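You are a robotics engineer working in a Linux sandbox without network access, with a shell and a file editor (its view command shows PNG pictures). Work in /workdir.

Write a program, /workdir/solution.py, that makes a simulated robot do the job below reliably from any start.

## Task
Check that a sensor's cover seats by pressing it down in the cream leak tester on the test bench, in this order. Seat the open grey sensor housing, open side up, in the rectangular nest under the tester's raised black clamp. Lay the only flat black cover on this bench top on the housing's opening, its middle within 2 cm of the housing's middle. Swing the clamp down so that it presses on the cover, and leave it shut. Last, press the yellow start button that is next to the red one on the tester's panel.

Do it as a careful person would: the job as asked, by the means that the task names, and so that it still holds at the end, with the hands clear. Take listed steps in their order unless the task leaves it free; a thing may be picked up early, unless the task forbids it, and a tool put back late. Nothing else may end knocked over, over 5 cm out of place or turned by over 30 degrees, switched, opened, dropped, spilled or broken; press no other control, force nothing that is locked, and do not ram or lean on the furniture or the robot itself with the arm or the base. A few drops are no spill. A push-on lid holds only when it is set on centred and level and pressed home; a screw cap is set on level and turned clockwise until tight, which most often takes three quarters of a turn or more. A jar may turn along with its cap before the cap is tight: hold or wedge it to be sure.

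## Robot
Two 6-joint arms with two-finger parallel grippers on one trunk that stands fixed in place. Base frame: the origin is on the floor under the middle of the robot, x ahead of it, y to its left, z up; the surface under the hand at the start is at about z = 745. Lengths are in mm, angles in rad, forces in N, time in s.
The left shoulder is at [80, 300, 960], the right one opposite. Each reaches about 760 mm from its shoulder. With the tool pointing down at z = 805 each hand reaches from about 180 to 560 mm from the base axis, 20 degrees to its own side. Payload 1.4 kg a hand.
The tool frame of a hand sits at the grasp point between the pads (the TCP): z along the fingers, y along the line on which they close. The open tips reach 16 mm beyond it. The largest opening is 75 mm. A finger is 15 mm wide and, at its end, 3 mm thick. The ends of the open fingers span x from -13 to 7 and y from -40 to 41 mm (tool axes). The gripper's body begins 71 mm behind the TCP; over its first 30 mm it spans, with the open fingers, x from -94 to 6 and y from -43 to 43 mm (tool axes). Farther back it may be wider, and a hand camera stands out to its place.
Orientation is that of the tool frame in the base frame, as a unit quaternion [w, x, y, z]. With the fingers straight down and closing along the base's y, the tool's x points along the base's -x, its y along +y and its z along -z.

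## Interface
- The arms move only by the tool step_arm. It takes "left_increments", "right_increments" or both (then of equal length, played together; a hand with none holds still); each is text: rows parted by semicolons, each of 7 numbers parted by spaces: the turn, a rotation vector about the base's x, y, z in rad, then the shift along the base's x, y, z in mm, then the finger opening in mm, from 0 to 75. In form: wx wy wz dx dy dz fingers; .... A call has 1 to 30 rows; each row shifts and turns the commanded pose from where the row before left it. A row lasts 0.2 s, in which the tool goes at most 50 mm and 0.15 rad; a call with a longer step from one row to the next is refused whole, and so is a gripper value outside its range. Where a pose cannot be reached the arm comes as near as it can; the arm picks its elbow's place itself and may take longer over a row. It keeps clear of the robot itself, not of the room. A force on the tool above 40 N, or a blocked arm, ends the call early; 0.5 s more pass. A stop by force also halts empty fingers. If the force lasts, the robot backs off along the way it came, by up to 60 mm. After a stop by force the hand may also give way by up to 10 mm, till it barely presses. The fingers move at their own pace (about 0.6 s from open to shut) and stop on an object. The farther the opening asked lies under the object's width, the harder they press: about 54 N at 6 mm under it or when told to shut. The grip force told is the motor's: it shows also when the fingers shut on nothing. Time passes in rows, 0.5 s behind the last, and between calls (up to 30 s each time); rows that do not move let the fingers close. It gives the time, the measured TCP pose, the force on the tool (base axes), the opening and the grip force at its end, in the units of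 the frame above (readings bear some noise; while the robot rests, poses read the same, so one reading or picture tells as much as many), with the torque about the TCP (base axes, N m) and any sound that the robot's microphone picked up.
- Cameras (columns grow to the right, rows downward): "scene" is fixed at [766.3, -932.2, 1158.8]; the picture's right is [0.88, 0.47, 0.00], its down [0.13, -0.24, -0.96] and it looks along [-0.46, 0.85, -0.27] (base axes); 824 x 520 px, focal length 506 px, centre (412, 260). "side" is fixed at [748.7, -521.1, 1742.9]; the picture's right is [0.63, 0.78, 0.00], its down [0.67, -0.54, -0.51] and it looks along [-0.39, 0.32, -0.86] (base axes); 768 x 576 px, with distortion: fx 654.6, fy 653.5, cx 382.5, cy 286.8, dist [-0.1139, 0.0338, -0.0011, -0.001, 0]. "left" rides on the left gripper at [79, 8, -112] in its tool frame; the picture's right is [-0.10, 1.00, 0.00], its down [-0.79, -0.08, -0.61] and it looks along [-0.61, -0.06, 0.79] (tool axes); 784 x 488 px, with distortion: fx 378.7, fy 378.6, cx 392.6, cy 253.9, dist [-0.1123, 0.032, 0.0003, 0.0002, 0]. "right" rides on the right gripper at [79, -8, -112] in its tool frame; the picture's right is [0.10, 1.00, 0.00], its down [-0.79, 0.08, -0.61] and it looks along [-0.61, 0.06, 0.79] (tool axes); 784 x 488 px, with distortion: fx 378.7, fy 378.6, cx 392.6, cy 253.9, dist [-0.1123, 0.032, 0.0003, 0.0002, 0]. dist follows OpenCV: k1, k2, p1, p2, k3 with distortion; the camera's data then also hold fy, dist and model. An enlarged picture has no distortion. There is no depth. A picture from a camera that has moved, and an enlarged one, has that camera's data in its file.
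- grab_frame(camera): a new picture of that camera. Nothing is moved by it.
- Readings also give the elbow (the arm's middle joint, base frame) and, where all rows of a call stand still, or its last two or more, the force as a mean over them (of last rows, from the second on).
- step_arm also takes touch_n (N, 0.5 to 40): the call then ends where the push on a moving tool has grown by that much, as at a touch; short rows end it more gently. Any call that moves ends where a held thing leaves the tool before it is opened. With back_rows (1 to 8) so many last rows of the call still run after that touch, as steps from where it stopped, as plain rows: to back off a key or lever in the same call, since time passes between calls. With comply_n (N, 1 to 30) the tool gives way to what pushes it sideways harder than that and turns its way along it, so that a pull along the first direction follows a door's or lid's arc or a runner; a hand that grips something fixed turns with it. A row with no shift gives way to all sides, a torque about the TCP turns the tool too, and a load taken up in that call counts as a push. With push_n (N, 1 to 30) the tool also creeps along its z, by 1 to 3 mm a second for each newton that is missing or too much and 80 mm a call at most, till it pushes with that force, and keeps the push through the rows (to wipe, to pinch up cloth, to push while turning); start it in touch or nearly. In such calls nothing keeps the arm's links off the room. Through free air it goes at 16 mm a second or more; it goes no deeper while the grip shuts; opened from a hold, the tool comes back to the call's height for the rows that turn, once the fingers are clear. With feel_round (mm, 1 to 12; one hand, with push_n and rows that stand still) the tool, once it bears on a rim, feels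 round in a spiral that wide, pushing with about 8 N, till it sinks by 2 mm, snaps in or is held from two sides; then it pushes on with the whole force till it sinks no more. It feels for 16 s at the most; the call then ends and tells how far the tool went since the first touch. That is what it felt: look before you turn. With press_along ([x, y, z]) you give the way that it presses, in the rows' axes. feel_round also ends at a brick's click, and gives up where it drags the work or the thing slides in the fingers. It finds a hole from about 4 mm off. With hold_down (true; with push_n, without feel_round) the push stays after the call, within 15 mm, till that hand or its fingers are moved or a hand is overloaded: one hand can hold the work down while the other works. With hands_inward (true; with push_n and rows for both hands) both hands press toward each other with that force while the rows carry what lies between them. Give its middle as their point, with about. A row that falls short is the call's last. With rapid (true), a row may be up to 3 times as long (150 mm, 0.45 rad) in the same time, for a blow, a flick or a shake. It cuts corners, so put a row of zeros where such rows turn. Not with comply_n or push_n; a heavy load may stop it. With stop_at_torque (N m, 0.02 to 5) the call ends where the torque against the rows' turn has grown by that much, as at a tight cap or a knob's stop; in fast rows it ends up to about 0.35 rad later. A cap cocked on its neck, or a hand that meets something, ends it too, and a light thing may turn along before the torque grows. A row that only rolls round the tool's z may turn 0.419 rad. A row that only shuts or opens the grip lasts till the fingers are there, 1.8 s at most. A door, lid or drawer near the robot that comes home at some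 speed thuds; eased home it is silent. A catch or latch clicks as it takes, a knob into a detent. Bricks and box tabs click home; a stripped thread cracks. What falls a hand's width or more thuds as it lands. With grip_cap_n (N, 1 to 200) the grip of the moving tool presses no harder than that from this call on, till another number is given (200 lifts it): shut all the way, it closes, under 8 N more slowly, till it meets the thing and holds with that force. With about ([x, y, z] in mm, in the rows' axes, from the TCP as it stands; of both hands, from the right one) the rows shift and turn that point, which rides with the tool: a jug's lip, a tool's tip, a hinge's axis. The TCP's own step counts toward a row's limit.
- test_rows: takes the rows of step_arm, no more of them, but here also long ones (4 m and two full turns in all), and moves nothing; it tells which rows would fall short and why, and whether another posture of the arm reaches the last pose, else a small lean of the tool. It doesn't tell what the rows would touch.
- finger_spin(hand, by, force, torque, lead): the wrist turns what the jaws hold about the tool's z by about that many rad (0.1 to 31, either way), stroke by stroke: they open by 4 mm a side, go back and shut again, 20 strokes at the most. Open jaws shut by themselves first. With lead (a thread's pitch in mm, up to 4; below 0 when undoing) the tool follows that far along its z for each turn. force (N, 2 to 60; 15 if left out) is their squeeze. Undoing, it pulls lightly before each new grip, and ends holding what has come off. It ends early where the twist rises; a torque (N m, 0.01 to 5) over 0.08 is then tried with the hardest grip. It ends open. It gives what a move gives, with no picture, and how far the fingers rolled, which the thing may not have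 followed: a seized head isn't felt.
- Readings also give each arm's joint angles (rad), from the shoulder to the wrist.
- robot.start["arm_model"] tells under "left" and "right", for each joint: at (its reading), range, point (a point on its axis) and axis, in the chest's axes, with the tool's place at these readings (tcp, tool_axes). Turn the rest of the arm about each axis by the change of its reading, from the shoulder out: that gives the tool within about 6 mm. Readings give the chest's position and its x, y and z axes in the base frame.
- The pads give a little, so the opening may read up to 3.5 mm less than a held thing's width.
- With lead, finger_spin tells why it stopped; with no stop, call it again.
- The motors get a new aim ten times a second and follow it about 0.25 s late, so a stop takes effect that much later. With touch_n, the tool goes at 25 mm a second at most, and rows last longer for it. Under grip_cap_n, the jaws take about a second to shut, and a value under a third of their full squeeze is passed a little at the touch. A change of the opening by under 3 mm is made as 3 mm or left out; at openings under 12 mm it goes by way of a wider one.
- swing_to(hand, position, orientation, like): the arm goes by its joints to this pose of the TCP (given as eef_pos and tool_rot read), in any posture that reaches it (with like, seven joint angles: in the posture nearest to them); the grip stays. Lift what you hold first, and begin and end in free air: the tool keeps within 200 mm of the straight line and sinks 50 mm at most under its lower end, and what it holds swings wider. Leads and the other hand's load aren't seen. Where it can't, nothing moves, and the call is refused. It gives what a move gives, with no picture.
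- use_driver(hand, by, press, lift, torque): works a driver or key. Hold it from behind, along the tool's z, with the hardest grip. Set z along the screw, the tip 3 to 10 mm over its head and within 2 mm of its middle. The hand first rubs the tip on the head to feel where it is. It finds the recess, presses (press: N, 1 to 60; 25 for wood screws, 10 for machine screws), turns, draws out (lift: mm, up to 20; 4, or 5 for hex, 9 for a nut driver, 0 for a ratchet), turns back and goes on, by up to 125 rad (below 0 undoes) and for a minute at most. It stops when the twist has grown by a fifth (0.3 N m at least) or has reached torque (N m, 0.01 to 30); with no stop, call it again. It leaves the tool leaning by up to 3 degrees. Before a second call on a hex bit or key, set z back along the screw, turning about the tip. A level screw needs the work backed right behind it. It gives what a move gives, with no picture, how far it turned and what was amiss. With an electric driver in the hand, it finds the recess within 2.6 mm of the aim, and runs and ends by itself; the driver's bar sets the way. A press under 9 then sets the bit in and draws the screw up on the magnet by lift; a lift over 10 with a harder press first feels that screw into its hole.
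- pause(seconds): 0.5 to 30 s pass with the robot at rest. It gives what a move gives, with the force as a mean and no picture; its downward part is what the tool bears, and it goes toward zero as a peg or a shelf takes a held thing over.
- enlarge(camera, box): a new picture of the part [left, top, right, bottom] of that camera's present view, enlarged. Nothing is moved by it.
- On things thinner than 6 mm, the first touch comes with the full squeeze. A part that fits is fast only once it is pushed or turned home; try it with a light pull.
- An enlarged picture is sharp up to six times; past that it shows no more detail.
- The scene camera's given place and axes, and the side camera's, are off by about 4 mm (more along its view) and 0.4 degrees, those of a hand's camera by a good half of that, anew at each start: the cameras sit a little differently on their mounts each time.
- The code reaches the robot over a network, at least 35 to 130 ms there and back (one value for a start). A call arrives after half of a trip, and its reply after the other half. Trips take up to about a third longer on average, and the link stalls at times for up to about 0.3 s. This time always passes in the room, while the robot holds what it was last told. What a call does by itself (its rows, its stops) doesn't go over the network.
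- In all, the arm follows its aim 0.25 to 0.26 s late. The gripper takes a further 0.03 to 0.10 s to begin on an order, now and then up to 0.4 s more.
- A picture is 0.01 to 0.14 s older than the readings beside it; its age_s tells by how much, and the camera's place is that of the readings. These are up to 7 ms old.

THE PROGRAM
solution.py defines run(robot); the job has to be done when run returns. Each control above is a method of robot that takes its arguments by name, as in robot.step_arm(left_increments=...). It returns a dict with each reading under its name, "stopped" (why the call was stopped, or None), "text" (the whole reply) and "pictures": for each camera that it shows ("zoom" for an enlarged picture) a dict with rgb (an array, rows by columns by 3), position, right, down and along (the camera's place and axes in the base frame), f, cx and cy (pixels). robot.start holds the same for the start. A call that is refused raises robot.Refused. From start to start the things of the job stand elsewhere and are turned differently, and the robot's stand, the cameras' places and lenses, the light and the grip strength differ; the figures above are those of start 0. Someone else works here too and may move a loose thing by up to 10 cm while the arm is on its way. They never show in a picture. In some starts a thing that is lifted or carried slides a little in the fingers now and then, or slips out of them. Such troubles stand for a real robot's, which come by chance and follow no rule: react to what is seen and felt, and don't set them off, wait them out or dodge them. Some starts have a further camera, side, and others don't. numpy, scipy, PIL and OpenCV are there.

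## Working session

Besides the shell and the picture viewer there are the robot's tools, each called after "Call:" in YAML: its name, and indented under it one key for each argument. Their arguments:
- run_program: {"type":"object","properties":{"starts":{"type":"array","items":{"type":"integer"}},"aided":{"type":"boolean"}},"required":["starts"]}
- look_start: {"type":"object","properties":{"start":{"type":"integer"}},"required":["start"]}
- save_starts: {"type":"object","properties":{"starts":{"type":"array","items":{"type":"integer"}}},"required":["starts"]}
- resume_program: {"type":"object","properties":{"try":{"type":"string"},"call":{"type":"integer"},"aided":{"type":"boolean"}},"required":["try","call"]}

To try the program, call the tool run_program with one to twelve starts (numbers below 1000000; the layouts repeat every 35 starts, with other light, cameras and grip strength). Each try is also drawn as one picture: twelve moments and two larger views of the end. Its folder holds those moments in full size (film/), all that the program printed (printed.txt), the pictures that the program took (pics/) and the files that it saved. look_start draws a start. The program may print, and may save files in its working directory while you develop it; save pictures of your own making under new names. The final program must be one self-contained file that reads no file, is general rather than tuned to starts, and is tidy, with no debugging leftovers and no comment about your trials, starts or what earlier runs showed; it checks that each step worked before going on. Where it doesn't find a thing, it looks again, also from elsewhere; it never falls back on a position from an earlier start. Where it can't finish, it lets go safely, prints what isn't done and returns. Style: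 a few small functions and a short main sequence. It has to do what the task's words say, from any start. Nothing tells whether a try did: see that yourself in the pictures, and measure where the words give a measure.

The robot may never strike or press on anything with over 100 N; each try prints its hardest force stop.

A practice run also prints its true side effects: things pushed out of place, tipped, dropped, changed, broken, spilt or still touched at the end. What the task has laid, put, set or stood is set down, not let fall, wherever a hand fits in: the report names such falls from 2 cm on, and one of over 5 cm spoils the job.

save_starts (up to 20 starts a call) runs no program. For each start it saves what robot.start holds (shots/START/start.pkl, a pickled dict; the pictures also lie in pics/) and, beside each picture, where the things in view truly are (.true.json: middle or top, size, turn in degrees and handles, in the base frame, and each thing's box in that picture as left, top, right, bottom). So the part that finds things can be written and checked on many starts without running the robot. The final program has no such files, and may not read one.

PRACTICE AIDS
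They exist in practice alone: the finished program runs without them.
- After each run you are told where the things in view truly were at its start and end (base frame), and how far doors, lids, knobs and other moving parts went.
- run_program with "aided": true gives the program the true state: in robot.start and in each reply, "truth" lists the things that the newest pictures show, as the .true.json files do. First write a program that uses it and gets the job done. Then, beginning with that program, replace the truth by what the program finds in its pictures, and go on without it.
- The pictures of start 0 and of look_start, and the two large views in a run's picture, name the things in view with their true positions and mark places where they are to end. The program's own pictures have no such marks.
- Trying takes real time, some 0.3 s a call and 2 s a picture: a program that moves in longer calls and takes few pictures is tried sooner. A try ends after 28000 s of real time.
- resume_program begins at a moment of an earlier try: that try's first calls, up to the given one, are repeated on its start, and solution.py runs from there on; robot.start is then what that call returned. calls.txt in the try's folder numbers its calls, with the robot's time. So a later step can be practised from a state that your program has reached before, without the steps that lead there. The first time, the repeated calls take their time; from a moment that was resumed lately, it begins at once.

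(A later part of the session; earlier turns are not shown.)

```bash
cd /workdir && sed -n 1,400p dev/core.py
```

```text
"""Seat the sensor housing and its cover in the leak tester, shut the clamp and press start.

Everything is planned in the work frame. Its origin lies on the bench top under the middle of the
nest, x points toward the tester's panel, y to the left and z up. Lengths are in mm and poses are
4 x 4 matrices. The hand cameras find things by fitting edge models to their pictures, and each
picture of the tester's fixture also corrects what the arm believes about its own joints.
"""
from contextlib import suppress
from itertools import combinations, product

import cv2
import numpy as np
from numpy.linalg import inv, norm
from scipy.spatial.transform import Rotation

DEGREE = np.pi / 180
TIP = 16            # how far the fingertips reach beyond the tool's origin
WIDE = 75           # largest opening of the fingers
WIDTH = 52          # width of the housing and the cover, across which both are gripped
BENCH_FRONT = -195
CARRY_HEIGHT = 46
LEAST_SEEN = 0.18   # share of a shape's edges that has to be in view
GOOD_MATCH = 0.68   # share of those that the picture has to show
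FAIR_MATCH = 0.6    # the same for the fixture, once its place is known
HALF_TURN = np.diag([-1.0, -1, 1, 1])


class Trouble(Exception):
    """The job cannot be carried on."""


# ------------------------------------------------------------------------------------ poses

def frame(shift=(0, 0, 0), turn=(0, 0, 0)):
    pose = np.eye(4)
    pose[:3, :3] = cv2.Rodrigues(np.array(turn, float))[0]
    pose[:3, 3] = shift
    return pose


def level(x, y, z, yaw=0):
    return frame((x, y, z), (0, 0, yaw * DEGREE))


def hand_at(point, yaw=0, pitch=0):
    """The pose with the fingertips at a point; with a pitch they lean away from the camera."""
    return level(*point, yaw) @ frame(turn=(0, np.pi - pitch * DEGREE, 0)) @ frame((0, 0, -TIP))


def shifted(pose, x=0, y=0, z=0):
    return frame((x, y, z)) @ pose


def nudged(pose, steps, pivot=None):
    """The pose after a step (shift and turn in work axes) about its origin or another pivot."""
    pivot = pose[:3, 3] if pivot is None else pivot
    moves = np.tile(np.eye(4), steps.shape[:-1] + (1, 1))
    moves[..., :3, :3] = Rotation.from_rotvec(steps[..., 3:]).as_matrix()
    moves[..., :3, 3] = pivot + steps[..., :3] - moves[..., :3, :3] @ pivot
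    return moves @ pose


def step_to(goal, pose):
    turn = cv2.Rodrigues(goal[:3, :3] @ pose[:3, :3].T)[0].ravel()
    return np.r_[goal[:3, 3] - pose[:3, 3], turn]


def apply(pose, points):
    return points @ pose[:3, :3].T + pose[:3, 3]


def tips(hand):
    return apply(hand, np.array([0, 0, TIP]))


def tilt(pose):
    return np.arccos(min(1, pose[2, 2])) / DEGREE


def doubts(shift, turn, axes=np.eye(4)):
    """The covariance of a step, from its spreads in mm and in degrees along a pose's axes."""
    spread = np.kron(np.eye(2), axes[:3, :3]) * np.r_[np.ones(3) * shift, np.ones(3) * turn * DEGREE]
    return spread @ spread.T


# ------------------------------------------------------------------------------------ shapes

def block(x, y, z):
    """A box given by its extent along each axis, as its lowest and highest corner."""
    return np.array([x, y, z], float).T


def rectangle(x, y, z):
    corners = np.array([(x[0], y[0], z), (x[1], y[0], z), (x[1], y[1], z), (x[0], y[1], z)], float)
    return list(zip(corners, np.roll(corners, -1, axis=0)))


def uprights(x, y, z):
    return [(np.array([a, b, z[0]]), np.array([a, b, z[1]])) for a in x for b in y]


def ring(radius):
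    turns = np.linspace(0, 2 * np.pi, 21)
    return radius * np.c_[np.cos(turns), np.sin(turns), 0 * turns]


def box_edges(box):
    x, y, z = box.T
    return rectangle(x, y, z[0]) + rectangle(x, y, z[1]) + uprights(x, y, z)


def walls(outer, inner, z):
    (a, b), (c, d) = outer, inner
    return [block((-a, -c), (-b, b), z), block((c, a), (-b, b), z),
            block((-a, a), (-b, -d), z), block((-a, a), (d, b), z)]


def sampled(edges, spacing):
    """Points along the edges, each with the direction of its edge."""
    samples = []
    for start, end in edges:
        count = max(2, int(norm(end - start) / spacing))
        samples += [(start + (end - start) * (i + 0.5) / count, (end - start) / norm(end - start))
                    for i in range(count)]
    return np.array(samples, np.float32)


class Shape:
    """A thing as the camera knows it: its top outline, its other edges and its solid boxes.

    A plain thing is so dark that of its edges only the silhouette and the marks show.
    """

    def __init__(self, name, outline, edges, solids, spacing, plain=False, marks=()):
        self.name, self.solids, self.plain = name, np.array(solids), plain
        self.outline = sampled(outline, 3 * spacing)
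        self.edges = sampled(outline + edges + list(marks), spacing)
        self.faint = plain & (np.arange(len(self.edges)) < len(sampled(outline + edges, spacing)))
        self.height = self.solids[:, 1, 2].max()


LONG, SHORT = (-36, 36), (-26, 26)
PLATE = block((-91, 128.5), (-100, 100), (0, 22))
NEST = block((-38.1, 38.1), (-59.4, 59.4), (22, 36.2))
RECESS = (-30.2, 30.2), (-52, 52)
POST = block((71.6, 99.4), (-30, 30), (22, 73))
RAISED_CLAMP = [block((74, 98), (-23, 23), (71, 190)), block((50, 80), (-33, 33), (142, 190))]
NEIGHBOURS = [block((180, 500), (-290, 85), (0, 600)),          # the tester's cabinet
              block((15, 300), (145, 405), (0, 60)), block((45, 300), (145, 405), (0, 100)),
              block((75, 300), (125, 420), (0, 245)),           # parts bins and their shelf
              block((-85, 300), (415, 750), (0, 85)), block((0, 300), (450, 700), (0, 600))]  # press
FURNITURE = np.array([PLATE, NEST, POST] + RAISED_CLAMP + NEIGHBOURS)
FLOOR = 30          # height of the nest's floor

FIXTURE = Shape(
    "fixture",
    rectangle(*PLATE.T[:2], 22) + rectangle(*NEST.T[:2], 36.2),
    rectangle(*PLATE.T[:2], 2.2) + rectangle(*NEST.T[:2], 22) + box_edges(POST)
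    + rectangle(*RECESS, 36.2) + rectangle(*RECESS, FLOOR),
    [PLATE, POST] + RAISED_CLAMP + NEIGHBOURS + walls((38.1, 59.4), (30.2, 52), (22, 36.2)), 4)
HOUSING = Shape(
    "housing",
    rectangle(LONG, SHORT, 22),
    rectangle((-33, 33), (-23, 23), 22) + rectangle((-33, 33), (-23, 23), 3)
    + rectangle(LONG, SHORT, 0) + uprights(LONG, SHORT, (0, 22)),
    walls((36, 26), (33, 23), (0, 22)) + [block(LONG, SHORT, (0, 3)),
                                          block((-48, -36), (-11, 11), (0, 17)),
                                          block((36, 48), (-11, 11), (0, 17))], 2.5)
DOT = np.array([24, -16, 3])    # the middle of the white vent on the cover
COVER = Shape(
    "cover", rectangle(LONG, SHORT, 3), rectangle(LONG, SHORT, 0),
    [block(LONG, SHORT, (0, 3))], 2.5, plain=True, marks=list(zip(DOT + ring(4), DOT + ring(4)[1:])))

PAD = block((-106, -65), (-32, 32), (-26, -3.6))    # these three as seen from the clamp's hinge
LEVER = block((-104, 0), (-22, 22), (-4, 5))
HANDLE = block((-102, -88), (-7.5, 7.5), (5, 44))
CLAMP = Shape("clamp", box_edges(PAD), box_edges(LEVER) + box_edges(HANDLE),
              [PAD, LEVER, HANDLE], 3, plain=True)
RAISED = 85
PANEL = 178         # x of the buttons' faces


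def clamp_at(angle):
    return frame((85, 0, 81), (0, angle * DEGREE, 0))


def hand_pieces(opening):
    """The hand as convex pieces in the tool frame: first those that its own camera can see."""
    def piece(*corners):
        return np.array(corners, float)

    seen = [piece(*product((7, -30), (-opening / 2 - 25, -opening / 2 + 35), (-62, -72))),
            piece(*product((2, -30), (-45, 45), (-69, -85)))]
    for side in (-1, 1):
        mirror, shift = np.array([1, side, 1]), np.array([0, opening / 2, 0])
        knuckle = [(7, 8, -12), (7, 0, -12), (-26, 0, -12), (-26, 5, -12)]
        seen += [(piece(*knuckle, *product((7, -7), (0, 3), (TIP,))) + shift) * mirror,
                 (piece(*knuckle, (7, 25, -50), (7, 25, -71), (7, 0, -71), (-55, 0, -50),
                        (-55, 25, -71)) + shift) * mirror]
    unseen = [piece(*product((-94, 6), (-43, 43), (-71, -88))),
              piece(*product((-76, -12), (-32, 32), (-88, -190))),
              piece(*product((66, 102), (-22, 22), (-104, -138)))]
    return seen, unseen


def fingers(opening):
    """The silhouette that the fingers show to their own camera."""
    rim = np.array([(9.8, 18.35, -48), (7.85, 6.25, -13.6), (6.3, 2.35, 15.7), (5.15, 0, 16.25),
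                    (-5.3, 0, 16.15), (-17.95, 0, 1.8), (-40.3, 0, -33)]) + (0, opening / 2, 0)
    edges = [edge for side in (rim, rim * (1, -1, 1)) for edge in zip(side, side[1:])]
    return Shape("fingers", edges, [], [block((-94, 6), (-43, 43), (-101, -71))], 2)


def hand_points(opening):
    seen, unseen = hand_pieces(opening)
    return np.array([a + (b - a) * share for piece in seen + unseen
                     for a, b in combinations(piece, 2) for share in (0, 1 / 3, 2 / 3, 1)])


def clearance(points, boxes=FURNITURE):
    """The least gap between the points and the boxes; below zero where they overlap."""
    gaps = np.maximum(boxes[:, None, 0] - points, points - boxes[:, None, 1])
    return (norm(np.maximum(gaps, 0), axis=2) + np.minimum(gaps.max(axis=2), 0)).min()


def blocked(points, eye, boxes, behind=False):
    """Which points have a box between them and the eye or, where asked for, behind them."""
    ray = eye - points + 1e-6
    ends = (boxes[:, :, None] + np.array([0.3, -0.3])[:, None, None] - points) / ray
    enter, leave = ends.min(axis=1).max(axis=2), ends.max(axis=1).min(axis=2)
    return ((enter < leave) & ((leave > 0) | behind) & (enter < 1)).any(axis=0)


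# ------------------------------------------------------------------------------------ vision

def camera_pose(shot):
    u, _, vt = np.linalg.svd(np.array([shot["right"], shot["down"], shot["along"]]).T)
    pose = frame(shot["position"])
    pose[:3, :3] = u @ vt
    return pose


def lookup(image, pixels):
    pixels = np.asarray(pixels, np.float32)
    flat = pixels.reshape(len(pixels), -1, 2)
    values = cv2.remap(image, flat, None, cv2.INTER_LINEAR, borderMode=cv2.BORDER_REPLICATE)
    return values.reshape(pixels.shape[:-1] + image.shape[2:])


class View:
    """A hand camera's picture, the pose it was taken from, and what stands in its way."""

    def __init__(self, shot, hand, mount, opening):
        self.shot, self.hand, self.mount, self.blockers = shot, hand, mount, []
        self.colour = cv2.GaussianBlur(shot["rgb"].astype(np.float32), (0, 0), 0.7)
        log = np.log(self.colour + 12)
        self.tones = np.dstack([log.mean(axis=2), 1.5 * (log[..., 1] - log[..., 0])])
        fingers = np.zeros(log.shape[:2], np.uint8)
        for piece in hand_pieces(opening)[0]:
            corners = self.lens(apply(inv(mount), piece)).astype(np.int32)
            cv2.fillPoly(fingers, [cv2.convexHull(corners)], 1)
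        self.free = 1 - cv2.dilate(fingers, np.ones((15, 15), np.uint8)).astype(np.float32)
        self.free[:5] = self.free[-5:] = self.free[:, :5] = self.free[:, -5:] = 0

    @property
    def camera(self):
        return self.hand @ self.mount

    def lens(self, points):
        """Pixels of points given in the camera's frame."""
        shot, depth = self.shot, np.maximum(points[..., 2], 10)
        k1, k2, p1, p2, k3 = (float(k) for k in shot.get("dist", np.zeros(5)))
        x, y = np.clip(points[..., 0] / depth, -3, 3), np.clip(points[..., 1] / depth, -3, 3)
        r2 = x * x + y * y
        gain = 1 + r2 * (k1 + r2 * (k2 + r2 * k3))
        u = x * gain + 2 * p1 * x * y + p2 * (r2 + 2 * x * x)
        v = y * gain + 2 * p2 * x * y + p1 * (r2 + 2 * y * y)
        return np.stack([shot["cx"] + shot["f"] * u, shot["cy"] + shot.get("fy", shot["f"]) * v], -1)

    def pixels(self, points):
        return self.lens(apply(inv(self.camera), points))

    def traces(self, samples, poses):
        """Pixels and unit normals of edge samples, for each of the poses of their shape."""
        into = (inv(self.camera) @ poses).astype(np.float32)
        turn = np.swapaxes(into[..., :3, :3], -1, -2)
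        points = samples[:, 0] @ turn + into[..., None, :3, 3]
        pixels = self.lens(points)
        along = self.lens(points + samples[:, 1] @ turn) - pixels
        along /= norm(along, axis=-1, keepdims=True) + 1e-6
        return pixels, np.stack([along[..., 1], -along[..., 0]], -1)

    def visible(self, shape, pose):
        """The edge samples of a shape that the picture should show."""
        own, eye = shape.edges[:, 0], self.camera[:3, 3]
        points = apply(pose, own)
        seen = lookup(self.free, self.pixels(points)) > 0.9
        seen &= ~blocked(own, apply(inv(pose), eye), shape.solids, shape.faint)
        for other, place in self.blockers:
            if other is not shape:
                seen &= ~blocked(apply(inv(place), points), apply(inv(place), eye), other.solids)
        return shape.edges[seen]

    def slopes(self, blur):
        smooth = cv2.GaussianBlur(self.tones, (0, 0), blur)
        return np.dstack([cv2.Sobel(smooth, -1, 1, 0), cv2.Sobel(smooth, -1, 0, 1)]) * (blur / 8)


def edge_match(view, slopes, samples, poses):
    """For each pose, how well the picture's edges run along the samples, from 0 to 1."""
    pixels, normals = view.traces(samples, poses)
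    slope, nx, ny = lookup(slopes, pixels), normals[..., :1], normals[..., 1:]
    across = norm(slope[..., :2] * nx + slope[..., 2:] * ny, axis=-1)
    along = norm(slope[..., :2] * ny - slope[..., 2:] * nx, axis=-1)
    strength = np.maximum(across - along, 0)
    free = lookup(view.free, pixels)
    return (free * strength / (strength + 0.04) + (1 - free) * 0.3).mean(axis=-1)


def nearest_edges(view, pixels, normals, radius):
    """How far along each normal the nearest clear edge lies, and whether there is one."""
    places = np.arange(-radius - 1, radius + 1.01, 0.5)
    tangents = normals[:, ::-1] * (1, -1)
    patch = (pixels[:, None, None] + normals[:, None, None] * places[:, None, None]
             + tangents[:, None, None] * np.arange(-2, 3)[:, None])
    profile = lookup(view.colour, patch).mean(axis=2)
    rise = norm(profile[:, 2:] - profile[:, :-2], axis=2) / norm(profile.mean(axis=1) + 12, axis=1)[:, None]
    before, here, after = rise[:, :-2], rise[:, 1:-1], rise[:, 2:]
    at = places[2:-2] + 0.25 * (before - after) / np.minimum(before + after - 2 * here, -1e-6)
    peak = (here >= after) & (here > before) & (here > 0.025)
    merit = peak * np.minimum(here, 0.15) * np.exp(-0.5 * (np.clip(at, -50, 50) / (0.6 * radius)) ** 2)
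    best = np.arange(len(pixels)), merit.argmax(axis=1)
    return np.where(peak[best], at[best], 0), peak[best]


def sift(view, samples, pose, doubt, pivot):
    """Try many steps from a pose at random; returns the few that match the picture best."""
    samples = samples[np.linspace(0, len(samples) - 1, 100).astype(int)]
    random = np.random.default_rng(0)

    def draw(count):
        return random.multivariate_normal(np.zeros(6), doubt, count)

    def score(steps, blur):
        return edge_match(view, view.slopes(blur), samples, nudged(pose, steps, pivot))

    steps = draw(6000) * random.choice((0.5, 1, 2), (6000, 1))
    steps = steps[np.argsort(-score(steps, 4))[:24]]
    for blur, size in ((3, 0.3), (3, 0.2), (2, 0.12), (2, 0.07)):
        trials = steps[:, None] + np.r_[np.zeros((1, 6)), draw(79) * size]
        scores = score(trials.reshape(-1, 6), blur).reshape(len(steps), -1)
        steps = trials[np.arange(len(steps)), scores.argmax(axis=1)]
    return steps[np.argsort(-scores.max(axis=1))[:3]]


def refine(view, shape, pose, doubt, pivot, step):
    """Draw a shape's edges onto the nearest edges in the picture, beginning with a step."""
    prior = inv(4 * doubt)
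    for radius in (6, 4, 3, 2, 2):
        now = nudged(pose, step, pivot)
        samples = view.visible(shape, now)
        if len(samples) < LEAST_SEEN * len(shape.edges):
            return step, doubt, 0.0
        pixels, normals = view.traces(samples, now)
        away, found = nearest_edges(view, pixels, normals, radius)
        points = apply(now, samples[:, 0].astype(float))
        moves = list(np.eye(3)) + [np.cross(axis, points - pivot - step[:3]) for axis in np.eye(3)]
        flows = [view.pixels(points + move * 1e-3) - view.pixels(points) for move in moves]
        slope, change = (np.array(flows) * normals).sum(axis=2).T * 1e3, np.zeros(6)
        for _ in range(5):
            weight = found / (1 + ((away - slope @ change) / (radius / 4)) ** 2) / 1.5 ** 2
            firmness = slope.T @ (weight[:, None] * slope) + prior
            change = np.linalg.solve(firmness, slope.T @ (weight * away) - prior @ step)
        step = step + change
    share = (found & (abs(away - slope @ change) < 1)).mean()
    return step, inv(firmness), share - 0.01 * step @ prior @ step


def fit(view, shape, pose, doubt, pivot=None):
    """Fit a shape near a pose that is known up to the covariance doubt.

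    Returns the fitted pose, its covariance and the share of its edges that were found.
    """
    pivot = pose[:3, 3] if pivot is None else pivot
    samples = view.visible(shape, pose)
    if len(samples) < LEAST_SEEN * len(shape.edges) / 2:
        return pose, doubt, 0.0
    fits = [refine(view, shape, pose, doubt, pivot, step)
            for step in (np.zeros(6), *sift(view, samples, pose, doubt, pivot))]
    step, left, quality = max(fits, key=lambda result: result[2])
    return nudged(pose, step, pivot), left, quality


def true_mount(shot, mount, opening):
    """The camera's pose on the hand, corrected by where its picture shows the fingers."""
    view = View(shot, np.eye(4), mount, opening)
    view.free[:] = 1
    doubt = doubts((1.5, 1.5, 3), 0.25, mount)
    pose, _, quality = fit(view, fingers(opening), np.eye(4), doubt, mount[:3, 3])
    return inv(pose) @ mount if quality > GOOD_MATCH else mount
```

```bash
cd /workdir && sed -n 400,800p dev/core.py
```

```text
    return inv(pose) @ mount if quality > GOOD_MATCH else mount


def is_mat(colour):
    return (colour[..., 1] > 1.35 * colour[..., 0]) & (colour[..., 1] > colour[..., 2])


def likely_poses(view, shape, places, yaws, count):
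    """The level poses at distinct places whose outline matches the picture best."""
    pixels = view.pixels(places + (0, 0, shape.outline[:, 0, 2].max()))
    places = places[(lookup(view.free, pixels[None])[0] > 0.5)
                    & ~is_mat(lookup(view.colour, pixels[None])[0])]
    if not len(places):
        return []
    blur = np.clip(900 / np.median(norm(places - view.camera[:3, 3], axis=1)), 2, 4)
    slopes, poses, scores = view.slopes(blur), [], []
    for yaw in yaws:
        poses.append(np.tile(level(0, 0, 0, yaw), (len(places), 1, 1)))
        poses[-1][:, :3, 3] = places
        scores.append(edge_match(view, slopes, shape.outline, poses[-1]))
    poses, scores, best = np.concatenate(poses), np.concatenate(scores), []
    while len(best) < count and scores.max() > 0.35:
        best.append(poses[scores.argmax()])
        scores[norm(poses[:, :2, 3] - best[-1][:2, 3], axis=1) < 12] = 0
    return best


def onto_dot(view, guess):
    """A guess of the cover's pose, shifted onto the white dot that shows nearby, else None."""
    shifts = np.array(list(product(range(-20, 21), range(-20, 21), [0])), float)
    pixels = view.pixels(apply(guess, DOT + shifts[:, None] + np.r_[ring(1.5), ring(7.5)]))
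    inner, outer = np.split(lookup(view.tones, pixels)[..., 0], 2, axis=1)
    contrast = inner.min(axis=1) - np.percentile(outer, 85, axis=1)
    contrast *= lookup(view.free, pixels).mean(axis=1) > 0.7
    dot = (contrast > contrast.max() / 2) & (norm(shifts - shifts[contrast.argmax()], axis=1) < 7)
    return guess @ frame(shifts[dot].mean(axis=0)) if contrast.max() > 0.72 else None


def shows_dot(view, part, pose, slack):
    """Whether the part is the cover and has its dot where a pose on the fixture would put it.

    Against the dark fixture the dot is a surer sign than the cover's edges.
    """
    found = onto_dot(view, pose) if part is COVER and is_near_fixture(pose) else None
    return found is not None and norm(found[:3, 3] - pose[:3, 3]) < slack


def match(view, part, guess, likely, possible):
    """The part's pose near a guess and the quality of the match, or None and 0.

    The likely covariance is tried first; a pose that is just possible has to match clearly better.
    """
    guess = onto_dot(view, guess) if part is COVER else guess
    if guess is None:
        return None, 0
    pivot = apply(guess, DOT * (part is COVER))
    pose, _, quality = fit(view, part, guess, likely, pivot)
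    if quality < 0.9:
        other, _, better = fit(view, part, guess, possible, pivot)
        if better - 0.1 > quality:
            pose, quality = other, better
    return (pose, quality) if quality > GOOD_MATCH else (None, 0)


def support(part, x, y):
    """The height at which a part would come to lie at points of the bench."""
    def over(box):
        return (box[0, 0] < x) & (x < box[1, 0]) & (box[0, 1] < y) & (y < box[1, 1])

    in_nest = FLOOR + (HOUSING.height if part is COVER else 3)
    return np.select([over(NEST), over(PLATE)], [in_nest, PLATE[1, 2]], 0)


def is_near_fixture(pose):
    return clearance(pose[None, :3, 3], PLATE[None]) < 50


def credit(part, pose, quality):
    """How far a match is to be believed: the fixture's own edges mimic steep or sunken parts."""
    if pose is None or pose[2, 3] < support(part, *pose[:2, 3]) - 14:
        return 0
    return quality - 0.012 * max(0, tilt(pose) - 5)


def spot(view, part, *guesses):
    """The part's pose if the picture shows it lying near one of the guesses, else None."""
    aside = 1.5 if part is COVER else 8
    flat, leaning = doubts((aside, aside, 2), (0.7, 0.7, 6)), doubts(aside / 2 + 3, 7)
    loose = doubts((aside, aside, 6), (1.5, 1.5, 4))
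    found = [match(view, part, guess, flat, leaning if is_near_fixture(guess) else loose)
             for guess in guesses]
    best = max(found, key=lambda result: credit(part, *result), default=(None, 0))
    return best[0] if credit(part, *best) > GOOD_MATCH else None


def find(view, part):
    """The part's pose wherever on the bench the picture shows it, else None."""
    x, y = np.array(list(product(range(-215, 160, 4), range(-480, 440, 4))), float).T
    places = np.c_[x, y, support(part, x, y)]
    places = places[~blocked(places + (0, 0, part.height), view.camera[:3, 3], FURNITURE[2:])]
    guesses = likely_poses(view, part, places, range(0, 180, 6), 8)
    return spot(view, part, *guesses, *(guess @ HALF_TURN for guess in guesses if part is COVER))


def clamp_angle(view):
    """The angle at which the clamp's silhouette matches the picture best."""
    slopes = view.slopes(1.5)

    def score(angle):
        samples = view.visible(CLAMP, clamp_at(angle))
        return edge_match(view, slopes, samples, clamp_at(angle)) if len(samples) > 30 else 0
    return max(np.arange(0, RAISED + 1, 1.0), key=score)


def buttons(view, mask):
    """The places on the panel of the round patches in a mask that have a button's size."""
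    y, z = np.meshgrid(np.arange(-150, 100), np.arange(170, 340))
    places = np.dstack([np.full(y.shape, PANEL), y, z]).astype(float)
    pixels = view.pixels(places)
    patches = (lookup(mask.astype(np.float32), pixels) * lookup(view.free, pixels) > 0.5)
    count, labels = cv2.connectedComponents(patches.astype(np.uint8))
    spots = [places[labels == label] for label in range(1, count)]
    return [spot.mean(axis=0) for spot in spots
            if len(spot) > 150 and (np.ptp(spot, axis=0)[1:] < 36).all()]


def start_button(view):
    """The middle of the yellow button that is next to a red one, else None."""
    r, g, b = np.moveaxis(view.colour, 2, 0)
    reds = buttons(view, (r > 1.9 * g) & (r > 50))
    yellows = buttons(view, (b < 0.5 * g) & (0.55 * r < g) & (g < 1.15 * r) & (r > 50))
    return next((yellow for yellow in yellows for red in reds
                 if norm(yellow - red) < 90 and abs(yellow[2] - red[2]) < 15), None)


# ------------------------------------------------------------------------------------ arms

FRICTION = np.array([0.1, 0.45, 0.2, 0.15, 0.2, 0.2]) * DEGREE   # by which each joint trails
STIFFNESS = np.array([80, 80, 80, 10, 10, 10]) * 1000.0          # of each joint, in N mm per rad
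LIMIT_MARGIN = np.array([3, 3, 26, 3, 3, 3]) * DEGREE
MISREADING = np.array([0.5, 0.7, 1, 3, 2, 2.5]) * DEGREE         # spread of each joint's offset
PLAY = doubts(2, 0.5)
ELBOW = 2
STRETCH = np.array([0, -0.43, 1, -0.57, 0, 0])      # turns that only make the arm shorter


class Arm:
    """One arm: where its hand truly is, and how to bring it to a pose in the work frame."""

    def __init__(self, robot, side):
        model = robot.start["arm_model"][side]
        chest = np.array(robot.start["chest position"])
        self.robot, self.side, self.reply = robot, side, robot.start
        self.real = [i for i, (low, high) in enumerate(model["range"]) if high > low]
        self.zero, limits, points, axes = (np.array(model[key], float)[self.real]
                                           for key in ("at", "range", "point", "axis"))
        self.limits, self.points, self.axes = limits.T, points + chest, axes / norm(axes, axis=1)[:, None]
        self.tool = frame(model["tcp"] + chest, cv2.Rodrigues(np.array(model["tool_axes"]).T)[0])
        self.stand = frame((-520, 150, -745))               # the base frame in the work frame
        self.offsets, self.play = np.zeros(6), np.zeros(6)  # lasting and passing reading errors
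        self.doubt = np.diag(np.r_[MISREADING, 200, 200, 4, 1.5 * DEGREE]) ** 2
        self.home = self.command = self.joints
        hand, slope = self.chain(self.joints)
        self.anchor = slope[:3]     # at the start the hand's place is read well despite the offsets
        shot = robot.start["pictures"][side]
        self.mount = true_mount(shot, inv(hand) @ camera_pose(shot), self.reading("gripper_width"))
        self.opening, self.load, self.held = WIDE, None, None
        self.surveyed = self.clicked = False

    def reading(self, name):
        return self.reply[f"{self.side}_{name}"]

    @property
    def joints(self):
        return np.array(self.reading("joint angles"))[self.real]

    @property
    def pose(self):
        return self.locate(self.joints)[0]

    def chain(self, joints, link=np.eye(4)):
        """The hand's pose at these joint angles, and how it changes with each of them."""
        points, axes = [], []
        for point, axis, angle in zip(self.points, self.axes, joints - self.zero):
            points.append(apply(link, point))
            axes.append(link[:3, :3] @ axis)
            hinge = frame(turn=axis * angle)
            hinge[:3, 3] = point - hinge[:3, :3] @ point
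            link = link @ hinge
        pose = link @ self.tool
        return pose, np.c_[np.cross(axes, pose[:3, 3] - points), axes].T

    def locate(self, joints):
        link = self.stand @ frame(-self.anchor @ self.offsets)
        pose, slope = self.chain(joints + self.offsets, link)
        return nudged(pose, self.play), slope

    def bearing(self, pose):
        """The direction from the shoulder to the hand, and the hand's yaw beside it."""
        x, y = (pose[:3, 3] - apply(self.stand, self.points[0]))[:2]
        direction, yaw = np.arctan2(y, x), np.arctan2(-pose[0, 1], pose[1, 1])
        return direction, (yaw - direction + np.pi) % (2 * np.pi) - np.pi

    def solve(self, goal, joints=None):
        """The joint angles that come nearest to a pose, and by how far they miss it."""
        if joints is None:
            direction, yaw = self.bearing(goal)
            joints = np.r_[direction, self.zero[1:5], -yaw]
        low, high = self.limits[0] + LIMIT_MARGIN, self.limits[1] - LIMIT_MARGIN
        scale, joints = np.array([1, 1, 1, 50, 50, 50]), np.clip(joints, low, high)
        for _ in range(25):
            pose, slope = self.locate(joints)
            error, slope = step_to(goal, pose) * scale, slope * scale[:, None]
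            for _ in range(2):
                change = np.linalg.solve(slope.T @ slope + 25 * np.eye(6), slope.T @ error)
                slope[:, np.where(change < 0, joints <= low, joints >= high)] = 0
            joints = np.clip(joints + change / max(1, abs(change).max() / 0.4), low, high)
            if abs(change).max() < 3e-4:
                break
        return joints, norm(error)

    def between(self, start, goal, pace):
        """Poses along a straight line, easing in and out and turning the way the wrist allows."""
        turn = sum(self.bearing(goal)) - sum(self.bearing(start))
        rest = step_to(nudged(goal, np.r_[np.zeros(5), -turn]), start)
        count = int(max(norm(rest[:3]), 250 * np.hypot(turn, norm(rest[3:]))) / pace) + 3
        shares = 0.5 - 0.5 * np.cos(np.pi * np.arange(1, count + 1) / count)
        return [nudged(nudged(start, rest * share), np.r_[np.zeros(5), turn * share]) for share in shares]

    def send(self, aims):
        """Command these joint angles in turn. False if the robot stopped early."""
        rows = []
        for aim in np.clip(aims, *self.limits):
            step = step_to(self.chain(aim)[0], self.chain(self.command)[0])
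            count = int(max(norm(step[:3]) / 45, norm(step[3:]) / 0.14)) + 1
            row = np.r_[step[3:] / count, step[:3] / count, self.opening]
            rows += [" ".join(f"{value:.5f}" for value in row)] * count
            self.command = aim
        for first in range(0, len(rows), 30):
            text = "; ".join(rows[first:first + 30])
            self.reply = self.robot.step_arm(**{self.side + "_increments": text})
            self.clicked |= "click" in self.reply["text"]
            if self.reply["stopped"] or "out of reach" in self.reply["text"]:
                self.halt()
                return False
        return True

    def halt(self):
        """Command the very pose that the arm is in, so that the command is known again."""
        self.command = self.joints
        with suppress(self.robot.Refused):
            self.reply = self.robot.swing_to(
                hand=self.side, position=self.reading("eef_pos"),
                orientation=self.reading("tool_rot"), like=self.reading("joint angles"))

    def trace(self, path, pace):
        """The joint angles along a path, beginning with the present ones."""
        joints = [self.joints]
        for leg in zip((self.pose, *path), path):
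            for pose in self.between(*leg, pace):
                joints.append(self.solve(pose, joints[-1])[0])
        return np.array(joints)

    def move(self, *path, pace=25):
        """Follow a path through free air, leading each joint that turns by its friction."""
        joints, lead, aims = self.trace(path, pace), self.command - self.joints, []
        if joints[0, ELBOW] < 45 * DEGREE:      # a nearly straight arm follows its stretch loosely
            lead -= STRETCH * lead[ELBOW]
        span = np.ptp(joints, axis=0) / DEGREE
        most = np.where(span > 5, 1.5 * FRICTION, np.inf)
        for last, aim in zip(joints, joints[1:]):
            way = np.sign(aim - last) * (span > 0.6) * (abs(aim - last) > 0.03 * DEGREE)
            lead = np.where(way == 0, lead, way * np.clip(way * lead, FRICTION, most))
            aims.append(aim + lead)
        return self.send(aims + aims[-1:] * (2 if span.max() > 5 else 0))

    def push(self, *path, force=(0, 0, 0), pace=8):
        """Follow a path against a load, adding to the force that the joints bear already."""
        joints = self.trace(path, pace)[1:]
        strain = self.locate(joints[-1])[1][:3].T @ force / STIFFNESS
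        ramp = np.linspace(0, 1, len(joints) + 1)[1:, None]
        return self.send(joints + self.command - self.joints + ramp * strain)

    def settle(self, goal, within=1.5, tries=4, pace=10):
        """Move to a pose and correct until the readings agree with it."""
        for _ in range(tries):
            if norm(step_to(goal, self.pose) * (1, 1, 1, 60, 60, 60)) < within:
                break
            if not self.move(goal, pace=pace):
                return False
            if self.bears():
                break
        return True

    def bears(self):
        """Whether the hand, or what it holds, presses on something below."""
        return self.reading("ft_force")[2] > 7

    def relax(self):
        """Stop pressing: the soft joints would jump if what they press on gave way."""
        self.send([self.joints])

    def grip(self, opening):
        self.opening = opening
        return self.send([self.command] * 3)

    def snapshot(self):
        shot = self.robot.grab_frame(camera=self.side)["pictures"][self.side]
        return View(shot, self.pose, self.mount, self.reading("gripper_width"))

    def calibrate(self, view):
        """Correct the arm's model by where the picture shows the fixture, if it does."""
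        fixture, noise, quality = fit(view, FIXTURE, np.eye(4), doubts(4, 1), view.hand[:3, 3])
        if quality < FAIR_MATCH:
            return False
        seen, self.play = inv(fixture) @ view.hand, np.zeros(6)
        pose, slope = self.locate(self.joints)
        slope[:3] -= self.anchor
        slope = np.c_[slope, np.eye(6)[:, :3], np.r_[-pose[1, 3], pose[0, 3], 0, 0, 0, 1]]
        weights, miss = inv(slope @ self.doubt @ slope.T + PLAY + noise), step_to(seen, pose)
        gain = self.doubt @ slope.T @ weights
        change, self.doubt = gain @ miss, self.doubt - gain @ slope @ self.doubt
        self.offsets = self.offsets + change[:6]
        self.stand = frame(change[6:9], (0, 0, change[9])) @ self.stand
        view.hand = nudged(seen, -noise @ weights @ miss)
        self.play = step_to(view.hand, self.pose)
        return True

    def look(self, *blockers):
        view = self.snapshot()
        view.blockers = [(FIXTURE, np.eye(4)), *blockers]
        if self.load:
            view.blockers.append((self.load, view.hand @ self.held))
        view.calibrated = self.calibrate(view)
        return view

    def travel(self, goal):
        """Go to a pose, drawing back from the furniture on the way as far as it needs."""
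        start, points = self.pose, hand_points(self.opening)
        if self.load:
            points = np.r_[points, apply(self.held, self.load.outline[:, 0])]

        def cost(path):
            legs = zip([start] + path, path)
            poses = [pose for leg in legs for pose in self.between(*leg, 20)]
            return sum(1 + max(0, 20 - clearance(apply(pose, points))) ** 2 / 20 for pose in poses)

        paths = [[shifted(start, x=-a)] * (a > 0) + [shifted(goal, x=-b)] * (b > 0) + [goal]
                 for a, b in product((0, 45, 90), repeat=2)]
        return self.move(*min(paths, key=cost))

    def rest(self):
        """Withdraw to a little above and behind where the hand began."""
        place = shifted(self.locate(self.home)[0], x=-30, z=40)
        if norm(step_to(place, self.pose)[:3]) > 75:
            self.travel(place)


# ------------------------------------------------------------------------------------ planning

def opening_at(pose):
    """How wide the fingers may open round a part; there is little room under the clamp."""
    return WIDTH + 12 if is_near_fixture(pose) else WIDE


def grips(part):
    """Ways to hold a part across its width: their cost and the hand's pose in the part's frame."""
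    for pitch, yaw in product((0, 10, -10, 20, 30), (0, 180)):
        depth = (1 if part.plain else 13) + 7 * abs(np.sin(pitch * DEGREE))
        yield abs(pitch) * (2 if part.plain else 1), hand_at((0, 0, depth), yaw, pitch)


def effort(arm, pose, opening):
    """How awkward a pose is: near the joints' limits or the furniture, or out of reach."""
    joints, miss = arm.solve(pose)
    if miss > 4.5:
        return np.inf
    joints = np.array([joints, arm.solve(shifted(pose, z=45), joints)[0]])
    room = np.minimum(joints - arm.limits[0], arm.limits[1] - joints) - LIMIT_MARGIN
    gap = clearance(apply(pose, hand_points(opening)))
    return (max(0, 15 - room.min() / DEGREE) + 2 * max(0, 8 - room[:, ELBOW].min() / DEGREE)
            + 8 * miss + max(0, 15 - gap) + 10 * max(0, -gap))


def cheapest(options):
    return min(options, key=lambda option: option[0], default=(np.inf,))


def transfer(arm, pose, goal, ways):
    """The best way for an arm to take a part from a pose to a goal, either way round."""
    options = []
    for cost, grip in ways:
        cost += effort(arm, pose @ grip, opening_at(pose))
        if cost < np.inf:
            options += [(cost + effort(arm, end @ grip, WIDTH), arm, grip, end)
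                        for end in (goal, goal @ HALF_TURN)]
    return cheapest(options)


def relay(arms, part, pose, goal):
    """The best way to set a part down at a free place from which the right arm can finish."""
```

```bash
cd /workdir && sed -n 800,1200p dev/core.py
```

```text
    """The best way to set a part down at a free place from which the right arm can finish."""
    takes = sorted(((cost + effort(arm, pose @ grip, opening_at(pose)), arm, grip)
                    for arm in arms for cost, grip in grips(part)), key=lambda take: take[0])[:3]
    options = []
    for x, y, yaw in product((-145, -110), range(0, 300, 35), range(0, 180, 20)):
        place = level(x, -y if part.plain else y, 0, yaw)
        outline = apply(place, part.outline[:, 0] * (1.35, 1.6, 0))
        if clearance(outline) < 12 or outline[:, 0].min() < BENCH_FRONT:
            continue
        onward = transfer(arms[0], place, goal, list(grips(part))[:4])[0]
        onward += norm(place[:2, 3] - pose[:2, 3]) / 40
        options += [(onward + cost + effort(arm, end @ grip, WIDE), arm, grip, end)
                    for cost, arm, grip in takes if onward + cost < np.inf
                    for end in (place, place @ HALF_TURN)]
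    return cheapest(options)


def plan(arms, part, pose, goal):
    """The arm, the grip and the place for the next move of a part toward its goal."""
    best = transfer(arms[0], pose, goal, grips(part))
    if best[0] > 35:
        cost, *way = relay(arms, part, pose, goal)
        best = cheapest([best, (cost + 20, *way)])
    if best[0] == np.inf:
        raise Trouble(f"the {part.name} is out of reach")
    return best[1:]


# ------------------------------------------------------------------------------------ steps

def survey(arm):
    """Find the fixture, which ties the arm to the work frame. Returns the picture that shows it."""
    places = np.array(list(product(range(-180, 180, 6), range(-350, 350, 6), [0])), float)
    y, yaw = (0, 0) if arm.side == "right" else (260, -30)
    for back, aside, z in ((220, 0, 270), (200, -50, 200), (220, -150, 270), (220, 100, 250)):
        arm.move(hand_at((-back, y + aside, z), yaw, 12))
        view = arm.snapshot()
        view.blockers = [(FIXTURE, np.eye(4))]
        fits = [fit(view, FIXTURE, guess, doubts((8, 8, 15), 3))
                for guess in likely_poses(view, FIXTURE, places, np.arange(-15, 16, 2.5), 4)]
        fixture, _, quality = max(fits, key=lambda result: result[2], default=(None, None, 0))
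        if quality > GOOD_MATCH:
            view.hand = inv(fixture) @ view.hand
            arm.surveyed = arm.calibrate(view)
        if arm.surveyed:
            return view
    raise Trouble("the tester's nest is not to be seen")


def ready(arms, arm):
    """Make room for an arm, and tie it to the work frame before its first use."""
    arms[arm is arms[0]].rest()
    if not arm.surveyed:
        survey(arm)


def search(arms, part, view, blockers, likely=()):
    """Find a part, in a picture at hand or else from lookouts; likely poses are tried first."""
    right, left = arms
    lookouts = [(right, -220, -60, 270), (left, -230, 260, 270), (right, -220, -260, 270),
                (right, -170, 30, 170), (right, -230, -100, 150), (left, -270, 220, 170),
                (left, -170, 260, 200), (right, -130, -260, 200)]
    while True:
        pose = next((guess for guess in likely if shows_dot(view, part, guess, 7)), None)
        pose = spot(view, part, *likely) if pose is None else pose
        pose = find(view, part) if pose is None else pose
        if pose is not None:
            return pose
        if not lookouts:
            raise Trouble(f"the {part.name} is not to be seen")
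        arm, *point = lookouts.pop(0)
        ready(arms, arm)
        arm.travel(hand_at(point, pitch=12))
        view = arm.look(*blockers)


def stand_off(arm, pose):
    """Poses that lead up from the given one, first back from anything that overhangs it."""
    points, rise = hand_points(arm.opening), np.clip(120 - tips(pose)[2], 0, 55)
    for back in (0, 30, 60, 90):
        low, high = shifted(pose, x=-back), shifted(pose, x=-back, z=rise)
        if clearance(apply(high, points)) > 12:
            break
    return low, high


def holds(arm):
    return WIDTH - 6 < arm.reading("gripper_width") < WIDTH + 4


def in_hand(arm, view):
    """Measure how the part lies in the fingers. False if it is no longer there."""
    if not holds(arm):
        return False
    pose = view.hand @ arm.held
    if not shows_dot(view, arm.load, pose, 1.5):
        sliding = doubts((7, 1.5, 5), (1.5, 8, 1.5), view.hand)
        pose = match(view, arm.load, pose, doubts(1.2, 1.2), sliding)[0]
    if pose is not None:
        arm.held = inv(view.hand) @ pose
    return True


def take(arm, part, pose, grip, blockers):
    """Grip a part, looking at it again at each stage of the way down."""
    def above():
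        return shifted(pose @ grip, z=part.height + 8 - tips(grip)[2])

    arm.opening = opening_at(pose)
    arm.travel(stand_off(arm, above())[1])
    pose = spot(arm.look(*blockers), part, pose)
    if pose is None:
        return False
    arm.move(stand_off(arm, above())[0], above(), pace=20)
    pose = spot(arm.look(*blockers), part, pose)
    if pose is None or not arm.settle(above(), 2):
        return False
    sink = 4 if part.plain and pose[2, 3] < FLOOR else 0     # a thin part is taken off its support
    for within in (3.5, 4.5, 7):
        arm.settle(shifted(pose @ grip, z=-sink), 2, 3, pace=8)
        view = arm.look(*blockers)
        pose = spot(view, part, pose)
        if pose is None:
            return False
        strictness = 1 if not sink else 0.5 if arm.bears() else 1.5
        if norm(step_to(pose @ grip, view.hand)[:3] * (0.7, 0.7, strictness)) < within:
            break
    else:
        return False
    arm.grip(WIDTH - 12)
    arm.load, arm.held = part, inv(grip)
    if holds(arm):
        arm.move(shifted(arm.pose, z=15), pace=8)
    return in_hand(arm, arm.look(*blockers))


def steer(arm, goal, within, blockers, sink=0):
    """Bring the held part to a pose by sight, or until it bears. False if it was lost."""
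    for _ in range(4):
        arm.settle(shifted(goal, z=-sink) @ inv(arm.held), 1.5, 3, pace=8)
        view = arm.look(*blockers)
        if not in_hand(arm, view):
            return False
        miss = norm(step_to(goal, view.hand @ arm.held) * (1, 1, 0.7, 20, 20, 50))
        if miss < within or (sink and arm.bears()):
            break
    return True


def put(arm, goal, blockers):
    """Carry the held part low over the bench to a goal and set it down there."""
    def hand(pose, height):
        return shifted(pose, z=height - pose[2, 3]) @ inv(arm.held)

    on_fixture = goal[2, 3] > 0
    entry, hover = shifted(goal, x=-75 * on_fixture), max(goal[2, 3], NEST[1, 2] * on_fixture) + 7
    arm.move(hand(arm.pose @ arm.held, max(CARRY_HEIGHT, (arm.pose @ arm.held)[2, 3])), pace=15)
    arm.travel(hand(entry, CARRY_HEIGHT))
    if not in_hand(arm, arm.look(*blockers)):
        return False
    arm.settle(hand(entry, hover + 3), 2.5)
    arm.move(hand(goal, hover + 3), pace=15)
    within = 2 if on_fixture else 6
    for _ in range(3):
        if not (steer(arm, shifted(goal, z=hover - goal[2, 3]), within, blockers)
                and steer(arm, goal, 3.5, blockers, sink=2)):
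            return False
        if not on_fixture or (arm.pose @ arm.held)[2, 3] < goal[2, 3] + 4:
            break
        arm.relax()
    return True


def open_round(arm):
    """Open the fingers a little; tips that jam between the nest's walls are first lifted out."""
    arm.grip(WIDTH + 8)
    if arm.reading("gripper_width") < WIDTH + 5:
        arm.grip(WIDTH + 1)
        arm.settle(shifted(arm.pose, z=6), 2, 3, pace=6)
        arm.grip(WIDTH + 8)


def let_go(arm, part):
    """Open the fingers, lift them over the part, leaning away from the clamp, and draw back."""
    rise = part.height + 8 - tips(inv(arm.held))[2] if arm.load else 15
    arm.relax()
    clear = shifted(arm.pose, z=rise)
    if arm.load:
        open_round(arm)
    arm.load = None
    if clearance(apply(clear, hand_points(arm.opening)), np.array(RAISED_CLAMP)) < 6:
        clear = nudged(clear, np.array([0, 0, 0, 0, -7 * DEGREE, 0]), tips(clear))
    arm.settle(clear, 2, 3, pace=6)
    arm.move(*stand_off(arm, clear), pace=15)
    arm.grip(WIDE)


def lies_at(pose, goal, slack):
    """Whether a part lies flat at its goal, either way round."""
    away = pose[:3, 3] - goal[:3, 3]
    return (norm(away[:2]) < 2 * slack and abs(away[2]) < slack and tilt(pose) < slack
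            and abs(pose[:3, 0] @ goal[:3, 1]) < np.sin(2.5 * slack * DEGREE))


def bring(arms, part, goal, view, blockers):
    """Move a part to its goal, taking it up again as often as it needs. Returns where it lies."""
    pose = search(arms, part, view, blockers)
    for _ in range(8):
        arm, grip, place = plan(arms, part, pose, goal)
        ready(arms, arm)
        placed = take(arm, part, pose, grip, blockers) and put(arm, place, blockers)
        let_go(arm, part)
        likely = [place, place @ HALF_TURN] + [pose] * (not placed)
        pose = search(arms, part, arm.look(*blockers), blockers, likely)
        if lies_at(pose, goal, 7 if part is COVER else 3.2):
            return pose
    raise Trouble(f"the {part.name} would not stay in its place")


def hook(angle):
    """The pose in which the fingers, astride the clamp's handle, bear on its lever."""
    pitch = 15 + 30 * max(angle, 0) / RAISED
    lift = 16 * np.tan(max(0, pitch + angle - 90) * DEGREE)
    point = apply(clamp_at(angle), np.array([-88, 0, LEVER[1, 2] + lift]))
    return hand_at(point, 0, pitch) @ frame((-7, 0, 0))


def hook_angle(arm):
    """The clamp's angle, judged by where the fingers are that bear on it."""
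    return min(np.arange(-10, RAISED + 6, 0.5), key=lambda a: norm(tips(hook(a)) - tips(arm.pose)))


def press(arm, pose, way):
    """Press along a way from a pose, harder step by step till past a click, and ease off again."""
    past = 0
    for _ in range(9):
        past += arm.clicked
        ahead = way * (way @ (tips(arm.pose) - tips(pose)))
        if not arm.push(shifted(pose, *ahead), force=4 * way) or past == 2:
            break
    arm.relax()


def swing_clamp(arm, angle):
    """Hook the fingers over the lever, swing it down, press it home and lift them off."""
    above = shifted(hook(angle), x=8, z=60 - angle / 4)
    arm.opening, arm.clicked = 28, False
    arm.move(above)
    arm.settle(shifted(above, z=-15), 2.5)
    arm.move(shifted(hook(angle), x=6), pace=10)
    for _ in range(16):
        angle = hook_angle(arm)
        if arm.clicked or angle < 12 or not arm.push(hook(angle - 7), hook(max(angle - 14, 6))):
            break
    press(arm, hook(0), np.array([0, 0, -1]))
    arm.move(shifted(arm.pose, x=-10, z=60), pace=15)


def sight_clamp(arm, blockers):
    """The clamp's angle, judged from in front in a picture that also shows the fixture."""
    arm.opening = WIDE
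    for back, z in ((130, 180), (165, 200), (150, 160)):
        arm.travel(hand_at((-back, 0, z), 0, 35))
        view = arm.look(*blockers)
        if view.calibrated:
            break
    return clamp_angle(view)


def shut_clamp(arm, blockers):
    """Swing the clamp down until it has clicked home and is seen to stay there."""
    angle = sight_clamp(arm, blockers)
    for tries in range(4):
        swing_clamp(arm, RAISED if angle > RAISED - 8 else angle)
        angle = sight_clamp(arm, blockers + [(CLAMP, clamp_at(0))])
        if angle < 6 and (arm.clicked or tries):
            return
    raise Trouble("the clamp would not stay shut")


def press_start(arm):
    """Find the start button, close in on it by sight and press it until it clicks."""
    for aside, up in ((0, 0), (30, -20), (-30, 20), (0, 0)):
        arm.opening = WIDE
        arm.move(hand_at((PANEL - 110, -35 + aside, 260 + up), 0, 88))
        button = start_button(arm.snapshot())
        if button is None:
            continue
        arm.opening, arm.clicked = 0, False
        arm.move(hand_at(button - (45, 0, 0), 0, 90))
        closer = start_button(arm.snapshot())
        pose = hand_at(button if closer is None else closer, 0, 90)
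        arm.settle(shifted(pose, x=-12), 2.5)
        arm.push(pose)
        press(arm, pose, np.array([1, 0, 0]))
        arm.move(shifted(pose, x=-110))
        if arm.clicked:
            return
    raise Trouble("the start button did not click")


def give_up(arm):
    """Set down whatever the arm still holds, right where it is."""
    if arm.load:
        x, y, z = (arm.pose @ arm.held)[:3, 3]
        arm.settle(shifted(arm.pose, z=support(arm.load, x, y) - z))
        let_go(arm, arm.load)


def run(robot):
    arms = right, left = Arm(robot, "right"), Arm(robot, "left")
    to_do = ["seat the housing", "lay the cover on it", "shut the clamp", "press start"]
    try:
        overview = survey(right)
        left.stand = right.stand
        housing = bring(arms, HOUSING, level(0, 0, FLOOR, 90), overview, [])
        to_do.pop(0)
        bring(arms, COVER, housing @ level(0, 0, HOUSING.height), overview, [(HOUSING, housing)])
        to_do.pop(0)
        shut_clamp(right, [(HOUSING, housing)])
        to_do.pop(0)
        press_start(right)
    except (Trouble, robot.Refused) as trouble:
        for arm in arms:
            with suppress(robot.Refused):
                give_up(arm)
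        print(f"Stopped because {trouble}. Not done: {', '.join(to_do)}.")
```

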